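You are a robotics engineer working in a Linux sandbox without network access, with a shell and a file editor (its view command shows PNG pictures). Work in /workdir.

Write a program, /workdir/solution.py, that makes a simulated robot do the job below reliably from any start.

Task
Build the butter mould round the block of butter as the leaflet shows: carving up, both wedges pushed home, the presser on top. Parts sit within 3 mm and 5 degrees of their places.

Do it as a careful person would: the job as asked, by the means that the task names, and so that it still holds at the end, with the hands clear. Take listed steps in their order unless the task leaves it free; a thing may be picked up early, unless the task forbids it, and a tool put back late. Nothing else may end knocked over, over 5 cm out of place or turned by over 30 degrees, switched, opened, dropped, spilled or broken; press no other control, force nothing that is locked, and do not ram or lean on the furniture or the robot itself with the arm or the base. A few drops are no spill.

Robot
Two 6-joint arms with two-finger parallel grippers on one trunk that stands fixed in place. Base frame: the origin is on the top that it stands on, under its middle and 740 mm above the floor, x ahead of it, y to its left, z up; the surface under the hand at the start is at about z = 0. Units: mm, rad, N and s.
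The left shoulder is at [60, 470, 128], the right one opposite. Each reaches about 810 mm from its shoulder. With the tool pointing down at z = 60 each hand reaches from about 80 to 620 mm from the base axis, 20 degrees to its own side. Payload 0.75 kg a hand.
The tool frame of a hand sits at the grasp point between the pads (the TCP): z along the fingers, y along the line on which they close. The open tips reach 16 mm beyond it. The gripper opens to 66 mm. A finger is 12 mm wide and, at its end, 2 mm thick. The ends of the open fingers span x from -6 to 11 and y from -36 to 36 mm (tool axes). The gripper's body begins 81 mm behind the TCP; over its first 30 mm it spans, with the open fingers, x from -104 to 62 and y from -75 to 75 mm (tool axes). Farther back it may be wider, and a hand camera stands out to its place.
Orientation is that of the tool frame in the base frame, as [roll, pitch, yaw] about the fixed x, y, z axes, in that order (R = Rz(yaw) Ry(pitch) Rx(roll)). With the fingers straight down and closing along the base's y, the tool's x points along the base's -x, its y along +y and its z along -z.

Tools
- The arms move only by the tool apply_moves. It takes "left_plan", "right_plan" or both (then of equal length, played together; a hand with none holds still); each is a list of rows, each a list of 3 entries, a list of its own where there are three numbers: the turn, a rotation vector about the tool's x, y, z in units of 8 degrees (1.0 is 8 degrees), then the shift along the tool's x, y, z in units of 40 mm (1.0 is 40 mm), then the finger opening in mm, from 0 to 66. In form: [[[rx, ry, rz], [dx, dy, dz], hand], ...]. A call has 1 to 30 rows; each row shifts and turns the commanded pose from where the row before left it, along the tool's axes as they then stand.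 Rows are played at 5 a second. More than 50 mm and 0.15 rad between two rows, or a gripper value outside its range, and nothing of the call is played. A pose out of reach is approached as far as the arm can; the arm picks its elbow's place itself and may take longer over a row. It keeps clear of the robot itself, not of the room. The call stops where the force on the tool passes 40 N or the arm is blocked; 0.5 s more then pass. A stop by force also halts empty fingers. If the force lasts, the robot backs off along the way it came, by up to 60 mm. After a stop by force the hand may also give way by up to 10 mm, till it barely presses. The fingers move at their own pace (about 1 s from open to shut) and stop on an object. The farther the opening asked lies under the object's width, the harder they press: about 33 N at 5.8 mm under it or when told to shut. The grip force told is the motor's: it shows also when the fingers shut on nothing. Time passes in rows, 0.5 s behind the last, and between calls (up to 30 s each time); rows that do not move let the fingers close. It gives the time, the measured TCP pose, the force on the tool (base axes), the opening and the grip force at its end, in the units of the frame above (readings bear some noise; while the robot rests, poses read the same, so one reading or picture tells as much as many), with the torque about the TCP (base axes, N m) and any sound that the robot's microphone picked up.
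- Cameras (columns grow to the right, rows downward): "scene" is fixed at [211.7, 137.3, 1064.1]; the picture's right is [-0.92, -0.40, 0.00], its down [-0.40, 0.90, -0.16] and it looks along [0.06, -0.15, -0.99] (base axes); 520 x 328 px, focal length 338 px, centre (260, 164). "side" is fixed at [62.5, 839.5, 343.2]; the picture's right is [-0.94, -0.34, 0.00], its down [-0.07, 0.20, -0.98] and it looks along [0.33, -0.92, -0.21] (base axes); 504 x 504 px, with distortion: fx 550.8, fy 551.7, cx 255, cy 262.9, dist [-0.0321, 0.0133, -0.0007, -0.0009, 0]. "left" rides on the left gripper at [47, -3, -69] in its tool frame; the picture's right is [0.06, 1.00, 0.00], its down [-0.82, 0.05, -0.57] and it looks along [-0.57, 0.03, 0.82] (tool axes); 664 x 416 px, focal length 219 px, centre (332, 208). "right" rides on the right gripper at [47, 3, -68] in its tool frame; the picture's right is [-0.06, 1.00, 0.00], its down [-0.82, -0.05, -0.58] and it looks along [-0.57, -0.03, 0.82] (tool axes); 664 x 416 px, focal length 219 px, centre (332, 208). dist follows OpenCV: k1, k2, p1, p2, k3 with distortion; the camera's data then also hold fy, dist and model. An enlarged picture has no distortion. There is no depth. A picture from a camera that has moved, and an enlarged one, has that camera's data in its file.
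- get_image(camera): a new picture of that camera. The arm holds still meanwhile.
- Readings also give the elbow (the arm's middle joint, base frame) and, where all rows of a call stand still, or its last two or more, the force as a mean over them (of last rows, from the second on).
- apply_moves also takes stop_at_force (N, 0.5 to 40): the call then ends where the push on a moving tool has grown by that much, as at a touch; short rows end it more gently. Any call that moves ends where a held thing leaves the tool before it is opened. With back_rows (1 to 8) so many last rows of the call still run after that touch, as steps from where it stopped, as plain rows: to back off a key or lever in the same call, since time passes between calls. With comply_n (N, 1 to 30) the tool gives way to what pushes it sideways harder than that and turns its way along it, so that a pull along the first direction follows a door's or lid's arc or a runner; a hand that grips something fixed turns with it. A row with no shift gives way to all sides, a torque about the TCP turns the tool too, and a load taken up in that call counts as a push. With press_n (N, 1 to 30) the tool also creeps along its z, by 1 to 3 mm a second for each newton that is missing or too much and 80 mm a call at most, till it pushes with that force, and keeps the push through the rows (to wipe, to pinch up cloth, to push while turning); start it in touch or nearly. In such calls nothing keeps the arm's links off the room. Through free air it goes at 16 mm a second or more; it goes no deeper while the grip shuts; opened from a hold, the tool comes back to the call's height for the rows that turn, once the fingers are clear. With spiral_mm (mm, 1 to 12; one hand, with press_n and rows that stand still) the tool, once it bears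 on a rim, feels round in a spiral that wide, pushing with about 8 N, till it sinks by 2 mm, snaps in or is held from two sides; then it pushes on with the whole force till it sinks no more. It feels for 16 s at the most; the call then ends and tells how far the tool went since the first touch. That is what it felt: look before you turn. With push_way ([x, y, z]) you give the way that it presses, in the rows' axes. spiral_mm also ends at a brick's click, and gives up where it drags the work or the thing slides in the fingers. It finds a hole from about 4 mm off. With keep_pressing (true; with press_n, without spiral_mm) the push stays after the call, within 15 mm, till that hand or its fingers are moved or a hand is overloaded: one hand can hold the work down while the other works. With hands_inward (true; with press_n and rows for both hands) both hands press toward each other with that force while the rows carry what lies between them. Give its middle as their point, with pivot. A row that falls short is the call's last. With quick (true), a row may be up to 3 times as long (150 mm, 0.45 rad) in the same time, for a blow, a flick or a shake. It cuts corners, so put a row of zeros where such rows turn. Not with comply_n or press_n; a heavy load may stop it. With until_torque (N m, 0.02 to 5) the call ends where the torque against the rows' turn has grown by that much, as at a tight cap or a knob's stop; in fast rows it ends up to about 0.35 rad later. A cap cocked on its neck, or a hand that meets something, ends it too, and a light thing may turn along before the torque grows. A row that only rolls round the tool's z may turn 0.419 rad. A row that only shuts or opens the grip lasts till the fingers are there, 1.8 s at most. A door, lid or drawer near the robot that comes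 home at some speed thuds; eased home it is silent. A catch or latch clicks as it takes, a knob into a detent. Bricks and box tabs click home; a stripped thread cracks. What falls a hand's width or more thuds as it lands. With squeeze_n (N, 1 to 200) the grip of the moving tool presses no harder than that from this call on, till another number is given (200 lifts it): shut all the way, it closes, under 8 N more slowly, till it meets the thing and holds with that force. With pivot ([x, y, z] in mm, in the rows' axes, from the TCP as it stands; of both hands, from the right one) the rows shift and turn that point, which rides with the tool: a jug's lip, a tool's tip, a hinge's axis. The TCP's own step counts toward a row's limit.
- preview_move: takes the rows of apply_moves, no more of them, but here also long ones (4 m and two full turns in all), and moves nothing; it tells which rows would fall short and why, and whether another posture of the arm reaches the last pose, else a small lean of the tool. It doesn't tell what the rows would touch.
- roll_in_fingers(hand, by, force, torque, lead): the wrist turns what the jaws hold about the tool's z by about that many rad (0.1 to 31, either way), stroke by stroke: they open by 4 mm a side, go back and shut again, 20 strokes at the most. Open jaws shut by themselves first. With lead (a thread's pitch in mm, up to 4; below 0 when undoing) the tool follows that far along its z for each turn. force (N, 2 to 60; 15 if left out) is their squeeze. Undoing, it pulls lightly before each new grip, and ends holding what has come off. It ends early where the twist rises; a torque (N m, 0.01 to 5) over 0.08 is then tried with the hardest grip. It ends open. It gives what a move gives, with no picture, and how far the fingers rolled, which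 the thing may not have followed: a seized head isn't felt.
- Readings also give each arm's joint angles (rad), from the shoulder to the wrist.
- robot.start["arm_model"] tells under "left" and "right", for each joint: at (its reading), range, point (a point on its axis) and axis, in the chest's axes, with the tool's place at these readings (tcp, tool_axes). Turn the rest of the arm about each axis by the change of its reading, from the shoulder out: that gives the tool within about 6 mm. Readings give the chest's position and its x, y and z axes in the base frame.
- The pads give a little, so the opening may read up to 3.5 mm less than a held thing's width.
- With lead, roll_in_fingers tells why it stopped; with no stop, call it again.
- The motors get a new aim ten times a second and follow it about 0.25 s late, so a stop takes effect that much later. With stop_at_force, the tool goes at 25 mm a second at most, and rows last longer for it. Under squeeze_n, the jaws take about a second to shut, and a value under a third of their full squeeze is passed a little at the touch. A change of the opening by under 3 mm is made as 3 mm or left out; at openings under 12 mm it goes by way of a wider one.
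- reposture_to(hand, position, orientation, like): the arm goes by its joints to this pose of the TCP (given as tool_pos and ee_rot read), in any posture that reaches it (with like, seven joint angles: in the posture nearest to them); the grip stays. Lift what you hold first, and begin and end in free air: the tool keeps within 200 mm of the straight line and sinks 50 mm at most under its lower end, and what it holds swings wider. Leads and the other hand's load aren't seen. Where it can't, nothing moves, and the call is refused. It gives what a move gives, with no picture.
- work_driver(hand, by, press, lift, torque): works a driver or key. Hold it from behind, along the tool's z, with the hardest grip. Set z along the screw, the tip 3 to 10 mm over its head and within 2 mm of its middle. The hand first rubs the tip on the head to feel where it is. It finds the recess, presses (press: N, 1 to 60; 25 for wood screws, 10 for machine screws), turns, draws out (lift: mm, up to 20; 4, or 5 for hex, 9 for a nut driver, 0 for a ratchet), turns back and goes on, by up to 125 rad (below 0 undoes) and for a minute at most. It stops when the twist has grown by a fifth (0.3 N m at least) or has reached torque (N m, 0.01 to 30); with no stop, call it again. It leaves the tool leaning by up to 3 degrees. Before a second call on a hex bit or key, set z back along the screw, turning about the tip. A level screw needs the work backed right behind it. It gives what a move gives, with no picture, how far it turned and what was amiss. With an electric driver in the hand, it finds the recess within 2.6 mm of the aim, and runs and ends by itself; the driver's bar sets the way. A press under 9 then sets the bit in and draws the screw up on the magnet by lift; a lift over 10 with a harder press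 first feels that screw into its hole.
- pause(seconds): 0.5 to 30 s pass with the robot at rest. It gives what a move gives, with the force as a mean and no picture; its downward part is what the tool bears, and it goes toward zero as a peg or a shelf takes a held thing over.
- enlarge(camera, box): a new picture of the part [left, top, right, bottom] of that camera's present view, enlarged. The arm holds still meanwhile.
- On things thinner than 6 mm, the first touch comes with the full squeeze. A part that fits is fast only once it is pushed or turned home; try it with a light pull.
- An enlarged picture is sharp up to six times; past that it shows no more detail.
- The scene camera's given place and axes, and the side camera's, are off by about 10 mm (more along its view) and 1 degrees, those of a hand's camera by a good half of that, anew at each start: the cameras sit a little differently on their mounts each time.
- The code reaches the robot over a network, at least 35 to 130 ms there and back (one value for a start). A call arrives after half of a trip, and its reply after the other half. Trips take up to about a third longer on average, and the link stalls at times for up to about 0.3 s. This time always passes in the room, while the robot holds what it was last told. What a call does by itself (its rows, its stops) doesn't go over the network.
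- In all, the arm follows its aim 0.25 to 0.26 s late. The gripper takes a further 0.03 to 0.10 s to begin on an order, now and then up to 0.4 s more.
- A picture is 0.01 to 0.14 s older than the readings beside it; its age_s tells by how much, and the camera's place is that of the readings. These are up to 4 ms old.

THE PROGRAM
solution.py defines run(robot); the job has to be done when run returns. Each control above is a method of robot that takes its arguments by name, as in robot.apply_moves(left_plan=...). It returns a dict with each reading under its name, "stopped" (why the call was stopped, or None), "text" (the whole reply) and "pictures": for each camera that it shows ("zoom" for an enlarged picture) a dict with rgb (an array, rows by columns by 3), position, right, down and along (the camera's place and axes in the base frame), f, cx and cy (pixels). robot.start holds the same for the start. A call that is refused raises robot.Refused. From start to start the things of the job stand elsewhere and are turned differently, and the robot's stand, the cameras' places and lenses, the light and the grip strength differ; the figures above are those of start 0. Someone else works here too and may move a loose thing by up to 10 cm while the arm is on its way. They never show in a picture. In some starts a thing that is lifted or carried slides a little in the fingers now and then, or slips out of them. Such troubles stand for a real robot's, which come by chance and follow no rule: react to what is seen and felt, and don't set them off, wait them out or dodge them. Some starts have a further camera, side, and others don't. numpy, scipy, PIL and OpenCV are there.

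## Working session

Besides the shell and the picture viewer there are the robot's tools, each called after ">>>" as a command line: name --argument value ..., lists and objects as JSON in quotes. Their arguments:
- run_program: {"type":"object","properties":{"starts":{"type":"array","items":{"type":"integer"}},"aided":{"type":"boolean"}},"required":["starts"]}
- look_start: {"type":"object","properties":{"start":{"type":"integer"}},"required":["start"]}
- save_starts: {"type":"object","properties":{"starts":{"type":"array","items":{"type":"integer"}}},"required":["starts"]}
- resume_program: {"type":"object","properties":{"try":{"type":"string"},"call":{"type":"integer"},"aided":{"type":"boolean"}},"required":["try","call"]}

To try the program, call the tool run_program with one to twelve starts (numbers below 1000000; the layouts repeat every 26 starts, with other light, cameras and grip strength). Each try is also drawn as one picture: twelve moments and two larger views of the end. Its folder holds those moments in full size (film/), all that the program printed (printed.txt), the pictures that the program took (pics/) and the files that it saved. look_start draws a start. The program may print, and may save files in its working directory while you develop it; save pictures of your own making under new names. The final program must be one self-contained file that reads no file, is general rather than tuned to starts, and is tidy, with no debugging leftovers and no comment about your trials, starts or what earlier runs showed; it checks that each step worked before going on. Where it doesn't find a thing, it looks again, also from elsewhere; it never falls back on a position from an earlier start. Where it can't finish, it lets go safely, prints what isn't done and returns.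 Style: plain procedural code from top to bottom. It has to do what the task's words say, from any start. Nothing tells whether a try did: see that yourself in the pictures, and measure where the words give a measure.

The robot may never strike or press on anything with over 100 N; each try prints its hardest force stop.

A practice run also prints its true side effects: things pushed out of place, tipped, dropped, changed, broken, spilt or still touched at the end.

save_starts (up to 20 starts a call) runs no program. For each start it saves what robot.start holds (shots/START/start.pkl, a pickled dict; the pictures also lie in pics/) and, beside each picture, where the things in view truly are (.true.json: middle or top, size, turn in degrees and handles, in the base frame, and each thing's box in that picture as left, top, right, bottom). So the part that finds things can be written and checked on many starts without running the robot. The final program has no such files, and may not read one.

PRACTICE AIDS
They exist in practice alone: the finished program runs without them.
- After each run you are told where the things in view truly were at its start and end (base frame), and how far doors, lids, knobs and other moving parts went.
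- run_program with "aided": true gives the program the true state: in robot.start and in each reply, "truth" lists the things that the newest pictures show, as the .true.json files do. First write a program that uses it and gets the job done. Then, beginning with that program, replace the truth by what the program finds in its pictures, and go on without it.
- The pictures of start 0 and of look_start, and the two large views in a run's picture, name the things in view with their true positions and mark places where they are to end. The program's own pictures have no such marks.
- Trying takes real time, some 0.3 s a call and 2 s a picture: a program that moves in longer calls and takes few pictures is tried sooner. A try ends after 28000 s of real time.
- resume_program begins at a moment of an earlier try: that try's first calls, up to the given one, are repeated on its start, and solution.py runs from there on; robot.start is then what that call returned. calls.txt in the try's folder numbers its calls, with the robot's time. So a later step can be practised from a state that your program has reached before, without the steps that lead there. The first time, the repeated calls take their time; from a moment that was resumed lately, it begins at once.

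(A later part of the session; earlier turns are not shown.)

>>> run_program --starts '[104,105,106,107,108,109,110,111]' --aided true

```text
start 104: the program ran to its end; ended at 848 s after 498 calls; force stops 0; side effects: none; picture: runs/031_start104/film.png
truly, at the start (base frame, mm): butter mould bed middle [389.0, -16.0, 32.0], turned -59.0 degrees; carved wheat plate middle [198.0, 61.0, 8.0], turned -96.0 degrees; block of cold butter middle [175.0, 280.0, 28.0], turned -65.0 degrees; grooved side board middle [407.0, 301.0, 61.0], turned -89.0 degrees; grooved side board middle [459.0, 302.0, 61.0], turned -89.0 degrees; end board middle [432.0, -210.0, 48.0], turned -4.0 degrees; end board middle [484.0, -214.0, 48.0], turned -4.0 degrees; wedge middle [285.0, -218.0, 57.0], turned -55.0 degrees; tie bar middle [201.0, -389.0, 8.0], turned 84.0 degrees; wedge middle [321.0, -269.0, 57.0], turned -55.0 degrees; tie bar middle [123.0, -236.0, 8.0], turned 18.0 degrees; presser middle [225.0, -98.0, 30.0], turned 84.0 degrees; wedge block middle [303.0, -243.0, 18.0], turned -55.0 degrees; short drying block middle [458.0, -212.0, 12.0], turned -94.0 degrees; long drying block middle [433.0, 302.0, 12.0], turned -89.0 degrees; butter slab middle [208.0, 283.0, 3.0], turned -91.0 degrees
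truly, at the end (base frame, mm): butter mould bed middle [389.0, -18.0, 32.0], turned -60.0 degrees; carved wheat plate middle [389.0, -19.0, 26.0], turned -60.0 degrees; block of cold butter middle [392.0, -16.0, 55.0], turned -60.0 degrees; grooved side board middle [421.0, 0.0, 65.0], turned -60.0 degrees; grooved side board middle [358.0, -36.0, 65.0], turned 120.0 degrees; end board middle [432.0, -210.0, 48.0], turned -4.0 degrees; end board middle [484.0, -214.0, 48.0], turned -4.0 degrees; wedge middle [285.0, -218.0, 57.0], turned -55.0 degrees; tie bar middle [201.0, -389.0, 8.0], turned 84.0 degrees; wedge middle [321.0, -269.0, 57.0], turned -55.0 degrees; tie bar middle [123.0, -236.0, 8.0], turned 18.0 degrees; presser middle [225.0, -98.0, 30.0], turned 84.0 degrees; butter slab middle [208.0, 283.0, 3.0], turned -91.0 degrees; wedge block middle [303.0, -243.0, 18.0], turned -55.0 degrees; long drying block middle [429.0, 302.0, 12.0], turned -89.0 degrees
c48 Trouble: the plate slipped out of the left hand
c146 Trouble: the butter slipped out of the left hand
c241 Trouble: the side board slipped out of the left hand
c367   SOUND 367 thud
c367 Trouble: the side board slipped out of the left hand
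c498 Done: the mould is built.
real 1027 s, cpu 233 s seated 4 looks 52

start 105: the program ran to its end; ended at 1677 s after 1210 calls; force stops 0; side effects: none; picture: runs/031_start105/film.png
truly, at the start (base frame, mm): butter mould bed middle [364.0, 99.0, 32.0], turned 127.0 degrees; carved wheat plate middle [205.0, 294.0, 8.0], turned -8.0 degrees; block of cold butter middle [216.0, 529.0, 28.0], turned -80.0 degrees; grooved side board middle [384.0, 419.0, 61.0], turned -110.0 degrees; grooved side board middle [433.0, 401.0, 61.0], turned -110.0 degrees; end board middle [333.0, -139.0, 48.0], turned 5.0 degrees; end board middle [385.0, -135.0, 48.0], turned 5.0 degrees; wedge middle [476.0, -253.0, 57.0], turned -100.0 degrees; tie bar middle [212.0, -306.0, 8.0], turned 33.0 degrees; wedge middle [465.0, -314.0, 57.0], turned -100.0 degrees; tie bar middle [136.0, -64.0, 8.0], turned 154.0 degrees; presser middle [128.0, 171.0, 30.0], turned -101.0 degrees; short drying block middle [359.0, -137.0, 12.0], turned -85.0 degrees; wedge block middle [470.0, -284.0, 18.0], turned -100.0 degrees; long drying block middle [409.0, 410.0, 12.0], turned -110.0 degrees; leaflet middle [610.0, 28.0, 133.0], turned -87.0 degrees
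truly, at the end (base frame, mm): butter mould bed middle [366.0, 99.0, 32.0], turned 127.0 degrees; carved wheat plate middle [293.0, -201.0, 8.0], turned -31.0 degrees; block of cold butter middle [216.0, 529.0, 28.0], turned -80.0 degrees; grooved side board middle [384.0, 419.0, 61.0], turned -110.0 degrees; grooved side board middle [433.0, 401.0, 61.0], turned -110.0 degrees; end board middle [156.0, -18.0, 48.0], turned 3.0 degrees; end board middle [202.0, -16.0, 48.0], turned 3.0 degrees; wedge middle [431.0, -392.0, 57.0], turned -103.0 degrees; tie bar middle [212.0, -306.0, 8.0], turned 33.0 degrees; wedge middle [417.0, -453.0, 57.0], turned -102.0 degrees; tie bar middle [123.0, -62.0, 8.0], turned 173.0 degrees; presser middle [128.0, 171.0, 30.0], turned -101.0 degrees; butter slab middle [217.0, 459.0, 3.0], turned -92.0 degrees; long drying block middle [409.0, 410.0, 12.0], turned -110.0 degrees; wedge block middle [424.0, -423.0, 18.0], turned -103.0 degrees
c44   SOUND 44 thud
c44 Trouble: the plate slipped out of the left hand
c135 Trouble: the right hand met something
c250 Trouble: the plate does not go into its place
c282 Trouble: the right hand met something
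c344 Trouble: the right hand met something
c507 Trouble: the right hand met something
c620 Trouble: the plate does not go into its place
c739 Trouble: the plate does not go into its place
c821 Trouble: the plate does not go into its place
c989 Trouble: the plate does not go into its place
c1152 Trouble: the plate does not go into its place
c1172 Trouble: the plate is not where it was
c1192 Trouble: the plate is not where it was
c1210 Not done: plate, butter, side board
real 1782 s, cpu 187 s seated 0 looks 136

start 106: the program ran to its end; ended at 2021 s after 1523 calls; force stops 0; side effects: none; picture: runs/031_start106/film.png
truly, at the start (base frame, mm): butter mould bed middle [316.0, -48.0, 32.0], turned -88.0 degrees; carved wheat plate middle [126.0, 22.0, 8.0], turned -72.0 degrees; block of cold butter middle [249.0, 391.0, 28.0], turned 46.0 degrees; grooved side board middle [380.0, 234.0, 61.0], turned -93.0 degrees; grooved side board middle [432.0, 231.0, 61.0], turned -93.0 degrees; end board middle [325.0, -252.0, 48.0], turned -9.0 degrees; end board middle [377.0, -260.0, 48.0], turned -9.0 degrees; wedge middle [363.0, -420.0, 57.0], turned -106.0 degrees; tie bar middle [456.0, -358.0, 8.0], turned -28.0 degrees; wedge middle [346.0, -479.0, 57.0], turned -106.0 degrees; tie bar middle [182.0, -379.0, 8.0], turned -178.0 degrees; presser middle [171.0, -216.0, 30.0], turned -95.0 degrees; leaflet middle [579.0, -34.0, 133.0], turned -92.0 degrees; long drying block middle [406.0, 232.0, 12.0], turned -93.0 degrees; short drying block middle [351.0, -256.0, 12.0], turned -99.0 degrees; wedge block middle [354.0, -450.0, 18.0], turned -106.0 degrees
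truly, at the end (base frame, mm): butter mould bed middle [317.0, -46.0, 32.0], turned -87.0 degrees; carved wheat plate middle [139.0, 154.0, 8.0], turned -87.0 degrees; block of cold butter middle [249.0, 391.0, 28.0], turned 46.0 degrees; grooved side board middle [380.0, 234.0, 61.0], turned -93.0 degrees; grooved side board middle [432.0, 231.0, 61.0], turned -93.0 degrees; end board middle [325.0, -252.0, 48.0], turned -9.0 degrees; end board middle [377.0, -260.0, 48.0], turned -9.0 degrees; wedge middle [363.0, -420.0, 57.0], turned -106.0 degrees; tie bar middle [456.0, -358.0, 8.0], turned -28.0 degrees; wedge middle [346.0, -479.0, 57.0], turned -106.0 degrees; tie bar middle [182.0, -379.0, 8.0], turned -178.0 degrees; presser middle [171.0, -216.0, 30.0], turned -95.0 degrees; wedge block middle [354.0, -450.0, 18.0], turned -106.0 degrees; butter slab middle [268.0, 354.0, 3.0], turned -82.0 degrees; short drying block middle [351.0, -256.0, 12.0], turned -99.0 degrees; long drying block middle [406.0, 232.0, 12.0], turned -93.0 degrees
c43   SOUND 43 thud
c43 Trouble: the plate slipped out of the left hand
c219 Trouble: the plate does not go into its place
c308 Trouble: the plate does not go into its place
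c414 Trouble: the plate does not go into its place
c537 Trouble: the plate does not go into its place
c670 Trouble: the plate does not go into its place
c787 Trouble: the plate does not go into its place
c909 Trouble: the plate does not go into its place
c1009 Trouble: the plate does not go into its place
c1152 Trouble: the plate does not go into its place
c1246 Trouble: the plate does not go into its place
c1409 Trouble: the plate does not go into its place
c1508 Trouble: the plate does not go into its place
c1523 Not done: plate, butter, side board
real 2176 s, cpu 224 s seated 0 looks 190

start 107: the program ran to its end; ended at 1395 s after 749 calls; force stops 0; side effects: none; picture: runs/031_start107/film.png
truly, at the start (base frame, mm): butter mould bed middle [394.0, -76.0, 32.0], turned 172.0 degrees; carved wheat plate middle [143.0, -14.0, 8.0], turned 118.0 degrees; block of cold butter middle [182.0, 284.0, 28.0], turned -130.0 degrees; grooved side board middle [416.0, 227.0, 61.0], turned -63.0 degrees; grooved side board middle [463.0, 251.0, 61.0], turned -63.0 degrees; end board middle [328.0, -229.0, 48.0], turned -18.0 degrees; end board middle [378.0, -245.0, 48.0], turned -18.0 degrees; wedge middle [479.0, -391.0, 57.0], turned -105.0 degrees; tie bar middle [192.0, -206.0, 8.0], turned 150.0 degrees; wedge middle [463.0, -451.0, 57.0], turned -105.0 degrees; tie bar middle [189.0, -341.0, 8.0], turned -83.0 degrees; presser middle [336.0, -455.0, 30.0], turned 168.0 degrees; wedge block middle [471.0, -421.0, 18.0], turned -105.0 degrees; long drying block middle [440.0, 239.0, 12.0], turned -63.0 degrees; short drying block middle [353.0, -237.0, 12.0], turned -108.0 degrees; leaflet middle [654.0, -31.0, 133.0], turned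 -93.0 degrees
truly, at the end (base frame, mm): butter mould bed middle [394.0, -77.0, 32.0], turned 172.0 degrees; carved wheat plate middle [394.0, -77.0, 26.0], turned -9.0 degrees; block of cold butter middle [393.0, -78.0, 55.0], turned 172.0 degrees; grooved side board middle [399.0, -41.0, 65.0], turned -8.0 degrees; grooved side board middle [389.0, -112.0, 65.0], turned 172.0 degrees; end board middle [328.0, -229.0, 48.0], turned -18.0 degrees; end board middle [378.0, -245.0, 48.0], turned -18.0 degrees; wedge middle [479.0, -391.0, 57.0], turned -105.0 degrees; tie bar middle [192.0, -206.0, 8.0], turned 150.0 degrees; wedge middle [463.0, -451.0, 57.0], turned -105.0 degrees; tie bar middle [189.0, -341.0, 8.0], turned -83.0 degrees; presser middle [336.0, -455.0, 30.0], turned 168.0 degrees; butter slab middle [211.0, 287.0, 3.0], turned -108.0 degrees; wedge block middle [471.0, -421.0, 18.0], turned -105.0 degrees; short drying block middle [353.0, -237.0, 12.0], turned -108.0 degrees
c37 Trouble: the plate is not where it was
c63 Trouble: the plate slipped out of the right hand
c169 Trouble: the butter slipped out of the left hand
c239   STOP 239 stopped in row 9 (left hand): the held thing left the tool; the commanded pose is now the measured one | t: 426.5 left_
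c239 Trouble: the butter slipped out of the left hand
c344   SOUND 344 thud
c344 Trouble: the side board slipped out of the left hand
c484   SOUND 484 thud
c484 Trouble: the side board slipped out of the left hand
c749 Done: the mould is built.
real 1514 s, cpu 381 s seated 4 looks 78

start 108: the program ran to its end; ended at 1149 s after 601 calls; force stops 0; side effects: none; picture: runs/031_start108/film.png
truly, at the start (base frame, mm): butter mould bed middle [220.0, -32.0, 32.0], turned -172.0 degrees; carved wheat plate middle [224.0, 122.0, 8.0], turned 175.0 degrees; block of cold butter middle [252.0, 345.0, 28.0], turned -174.0 degrees; grooved side board middle [389.0, 289.0, 61.0], turned -101.0 degrees; grooved side board middle [440.0, 279.0, 61.0], turned -101.0 degrees; end board middle [284.0, -243.0, 48.0], turned 3.0 degrees; end board middle [336.0, -240.0, 48.0], turned 3.0 degrees; wedge middle [443.0, -268.0, 57.0], turned -62.0 degrees; tie bar middle [348.0, -400.0, 8.0], turned 172.0 degrees; wedge middle [472.0, -322.0, 57.0], turned -62.0 degrees; tie bar middle [226.0, -372.0, 8.0], turned 57.0 degrees; presser middle [446.0, -91.0, 30.0], turned 40.0 degrees; short drying block middle [310.0, -241.0, 12.0], turned -87.0 degrees; wedge block middle [458.0, -295.0, 18.0], turned -62.0 degrees; long drying block middle [415.0, 284.0, 12.0], turned -101.0 degrees; butter slab middle [283.0, 326.0, 3.0], turned -84.0 degrees
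truly, at the end (base frame, mm): butter mould bed middle [220.0, -31.0, 32.0], turned -172.0 degrees; carved wheat plate middle [220.0, -32.0, 26.0], turned 8.0 degrees; block of cold butter middle [220.0, -30.0, 55.0], turned -172.0 degrees; grooved side board middle [215.0, 4.0, 65.0], turned 8.0 degrees; grooved side board middle [225.0, -67.0, 65.0], turned -172.0 degrees; end board middle [284.0, -243.0, 48.0], turned 3.0 degrees; end board middle [336.0, -240.0, 48.0], turned 3.0 degrees; wedge middle [443.0, -268.0, 57.0], turned -62.0 degrees; tie bar middle [348.0, -400.0, 8.0], turned 172.0 degrees; wedge middle [472.0, -322.0, 57.0], turned -62.0 degrees; tie bar middle [226.0, -372.0, 8.0], turned 57.0 degrees; presser middle [446.0, -91.0, 30.0], turned 40.0 degrees; butter slab middle [282.0, 326.0, 3.0], turned -84.0 degrees; short drying block middle [310.0, -241.0, 12.0], turned -87.0 degrees; long drying block middle [415.0, 285.0, 12.0], turned -101.0 degrees; wedge block middle [458.0, -295.0, 18.0], turned -62.0 degrees
c41 Trouble: the plate slipped out of the left hand
c149   SOUND 149 thud
c149 Trouble: the butter slipped out of the left hand
c250 Trouble: the side board slipped out of the left hand
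c397   SOUND 397 thud
c397 Trouble: the side board slipped out of the left hand
c471 Trouble: the left hand did not get hold of the side board
c601 Done: the mould is built.
real 1316 s, cpu 304 s seated 4 looks 57

start 109: the program ran to its end; ended at 939 s after 516 calls; force stops 0; side effects: none; picture: runs/031_start109/film.png
truly, at the start (base frame, mm): butter mould bed middle [257.0, 56.0, 32.0], turned -78.0 degrees; carved wheat plate middle [240.0, 285.0, 8.0], turned 49.0 degrees; block of cold butter middle [226.0, 490.0, 28.0], turned -132.0 degrees; grooved side board middle [409.0, 255.0, 61.0], turned -79.0 degrees; grooved side board middle [460.0, 264.0, 61.0], turned -79.0 degrees; end board middle [378.0, -137.0, 48.0], turned 10.0 degrees; end board middle [429.0, -128.0, 48.0], turned 10.0 degrees; wedge middle [401.0, -235.0, 57.0], turned -88.0 degrees; tie bar middle [573.0, -169.0, 8.0], turned -88.0 degrees; wedge middle [403.0, -297.0, 57.0], turned -88.0 degrees; tie bar middle [149.0, -132.0, 8.0], turned -17.0 degrees; presser middle [283.0, -308.0, 30.0], turned 97.0 degrees; long drying block middle [434.0, 259.0, 12.0], turned -79.0 degrees; wedge block middle [402.0, -266.0, 18.0], turned -88.0 degrees; leaflet middle [615.0, 161.0, 133.0], turned -90.0 degrees; short drying block middle [403.0, -132.0, 12.0], turned -80.0 degrees
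truly, at the end (base frame, mm): butter mould bed middle [257.0, 55.0, 32.0], turned -79.0 degrees; carved wheat plate middle [257.0, 54.0, 26.0], turned -79.0 degrees; block of cold butter middle [256.0, 55.0, 55.0], turned 101.0 degrees; grooved side board middle [222.0, 48.0, 65.0], turned 101.0 degrees; grooved side board middle [293.0, 63.0, 65.0], turned -79.0 degrees; end board middle [378.0, -137.0, 48.0], turned 10.0 degrees; end board middle [429.0, -128.0, 48.0], turned 10.0 degrees; wedge middle [401.0, -235.0, 57.0], turned -88.0 degrees; tie bar middle [573.0, -169.0, 8.0], turned -88.0 degrees; wedge middle [403.0, -297.0, 57.0], turned -88.0 degrees; tie bar middle [149.0, -132.0, 8.0], turned -17.0 degrees; presser middle [283.0, -308.0, 30.0], turned 97.0 degrees; butter slab middle [271.0, 470.0, 3.0], turned -100.0 degrees; wedge block middle [402.0, -266.0, 18.0], turned -88.0 degrees; long drying block middle [432.0, 260.0, 12.0], turned -79.0 degrees
c43 Trouble: the plate slipped out of the left hand
c145 Trouble: the butter slipped out of the left hand
c241 Trouble: the side board slipped out of the left hand
c382 Trouble: the side board is not where it was
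c406 Trouble: the side board is not where it was
c516 Done: the mould is built.
real 1110 s, cpu 245 s seated 4 looks 51

start 110: the program ran to its end; ended at 1399 s after 728 calls; force stops 0; side effects: none; picture: runs/031_start110/film.png
truly, at the start (base frame, mm): butter mould bed middle [169.0, -33.0, 32.0], turned -99.0 degrees; carved wheat plate middle [247.0, 159.0, 8.0], turned -91.0 degrees; block of cold butter middle [238.0, 418.0, 26.0], turned -165.0 degrees; grooved side board middle [443.0, 288.0, 61.0], turned -85.0 degrees; grooved side board middle [495.0, 293.0, 61.0], turned -85.0 degrees; end board middle [354.0, -181.0, 48.0], turned 22.0 degrees; end board middle [402.0, -161.0, 48.0], turned 22.0 degrees; wedge middle [365.0, -327.0, 57.0], turned -102.0 degrees; tie bar middle [429.0, -492.0, 8.0], turned 48.0 degrees; wedge middle [352.0, -387.0, 57.0], turned -102.0 degrees; tie bar middle [324.0, -502.0, 8.0], turned 39.0 degrees; presser middle [229.0, -271.0, 30.0], turned 66.0 degrees; short drying block middle [378.0, -171.0, 12.0], turned -68.0 degrees; wedge block middle [358.0, -357.0, 18.0], turned -102.0 degrees; leaflet middle [651.0, -36.0, 133.0], turned -89.0 degrees; long drying block middle [469.0, 291.0, 12.0], turned -85.0 degrees
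truly, at the end (base frame, mm): butter mould bed middle [169.0, -34.0, 32.0], turned -99.0 degrees; carved wheat plate middle [169.0, -34.0, 26.0], turned 80.0 degrees; block of cold butter middle [168.0, -33.0, 55.0], turned -100.0 degrees; grooved side board middle [205.0, -39.0, 65.0], turned -100.0 degrees; grooved side board middle [133.0, -27.0, 65.0], turned 80.0 degrees; end board middle [354.0, -181.0, 48.0], turned 22.0 degrees; end board middle [402.0, -161.0, 48.0], turned 22.0 degrees; wedge middle [365.0, -327.0, 57.0], turned -102.0 degrees; tie bar middle [429.0, -492.0, 8.0], turned 48.0 degrees; wedge middle [352.0, -387.0, 57.0], turned -102.0 degrees; tie bar middle [324.0, -502.0, 8.0], turned 39.0 degrees; presser middle [229.0, -271.0, 30.0], turned 66.0 degrees; butter slab middle [313.0, 377.0, 3.0], turned -93.0 degrees; wedge block middle [358.0, -357.0, 18.0], turned -102.0 degrees; long drying block middle [465.0, 291.0, 12.0], turned -85.0 degrees
c46 Trouble: the plate slipped out of the left hand
c152 Trouble: the butter slipped out of the left hand
c266   SOUND 266 thud
c266 Trouble: the side board slipped out of the left hand
c390   SOUND 390 thud
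c390 Trouble: the side board slipped out of the left hand
c536 Trouble: the side board is not where it was
c728 Done: the mould is built.
real 1503 s, cpu 392 s seated 4 looks 51

start 111: the program ran to its end; ended at 1359 s after 738 calls; force stops 0; side effects: none; picture: runs/031_start111/film.png
truly, at the start (base frame, mm): butter mould bed middle [365.0, -117.0, 32.0], turned 142.0 degrees; carved wheat plate middle [135.0, 73.0, 8.0], turned 28.0 degrees; block of cold butter middle [187.0, 318.0, 28.0], turned 58.0 degrees; grooved side board middle [376.0, 234.0, 61.0], turned -107.0 degrees; grooved side board middle [426.0, 219.0, 61.0], turned -107.0 degrees; end board middle [426.0, -329.0, 48.0], turned 15.0 degrees; end board middle [476.0, -316.0, 48.0], turned 15.0 degrees; wedge middle [420.0, -436.0, 57.0], turned -75.0 degrees; tie bar middle [185.0, -267.0, 8.0], turned 140.0 degrees; wedge middle [436.0, -496.0, 57.0], turned -75.0 degrees; tie bar middle [494.0, -595.0, 8.0], turned 108.0 degrees; presser middle [216.0, -537.0, 30.0], turned 47.0 degrees; butter slab middle [232.0, 302.0, 3.0], turned -113.0 degrees; long drying block middle [401.0, 226.0, 12.0], turned -107.0 degrees; wedge block middle [428.0, -466.0, 18.0], turned -75.0 degrees; short drying block middle [451.0, -322.0, 12.0], turned -75.0 degrees
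truly, at the end (base frame, mm): butter mould bed middle [365.0, -117.0, 32.0], turned 142.0 degrees; carved wheat plate middle [364.0, -118.0, 26.0], turned 142.0 degrees; block of cold butter middle [364.0, -117.0, 55.0], turned 142.0 degrees; grooved side board middle [387.0, -89.0, 65.0], turned -38.0 degrees; grooved side board middle [343.0, -146.0, 65.0], turned 142.0 degrees; end board middle [426.0, -329.0, 48.0], turned 15.0 degrees; end board middle [476.0, -316.0, 48.0], turned 15.0 degrees; wedge middle [420.0, -436.0, 57.0], turned -75.0 degrees; tie bar middle [185.0, -267.0, 8.0], turned 140.0 degrees; wedge middle [436.0, -496.0, 57.0], turned -75.0 degrees; tie bar middle [494.0, -595.0, 8.0], turned 108.0 degrees; presser middle [216.0, -537.0, 30.0], turned 47.0 degrees; butter slab middle [232.0, 302.0, 3.0], turned -113.0 degrees; wedge block middle [428.0, -466.0, 18.0], turned -75.0 degrees; short drying block middle [451.0, -322.0, 12.0], turned -75.0 degrees; long drying block middle [396.0, 229.0, 12.0], turned -107.0 degrees
c41   STOP 41 stopped in row 7 (left hand): the held thing left the tool; the commanded pose is now the measured one | t: 56.7 left_to
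c41 Trouble: the plate slipped out of the left hand
c155 Trouble: the butter slipped out of the left hand
c260   STOP 260 stopped in row 10 (left hand): the held thing left the tool; the commanded pose is now the measured one | t: 486.2 left
c260 Trouble: the side board slipped out of the left hand
c405 Trouble: the left hand did not get hold of the side board
c485 Trouble: the side board is not where it was
c515 Trouble: the right hand cannot reach that far
c591 Trouble: the side board is not where it was
c614 Trouble: the side board is not where it was
c738 Done: the mould is built.
real 1531 s, cpu 380 s seated 4 looks 67
```

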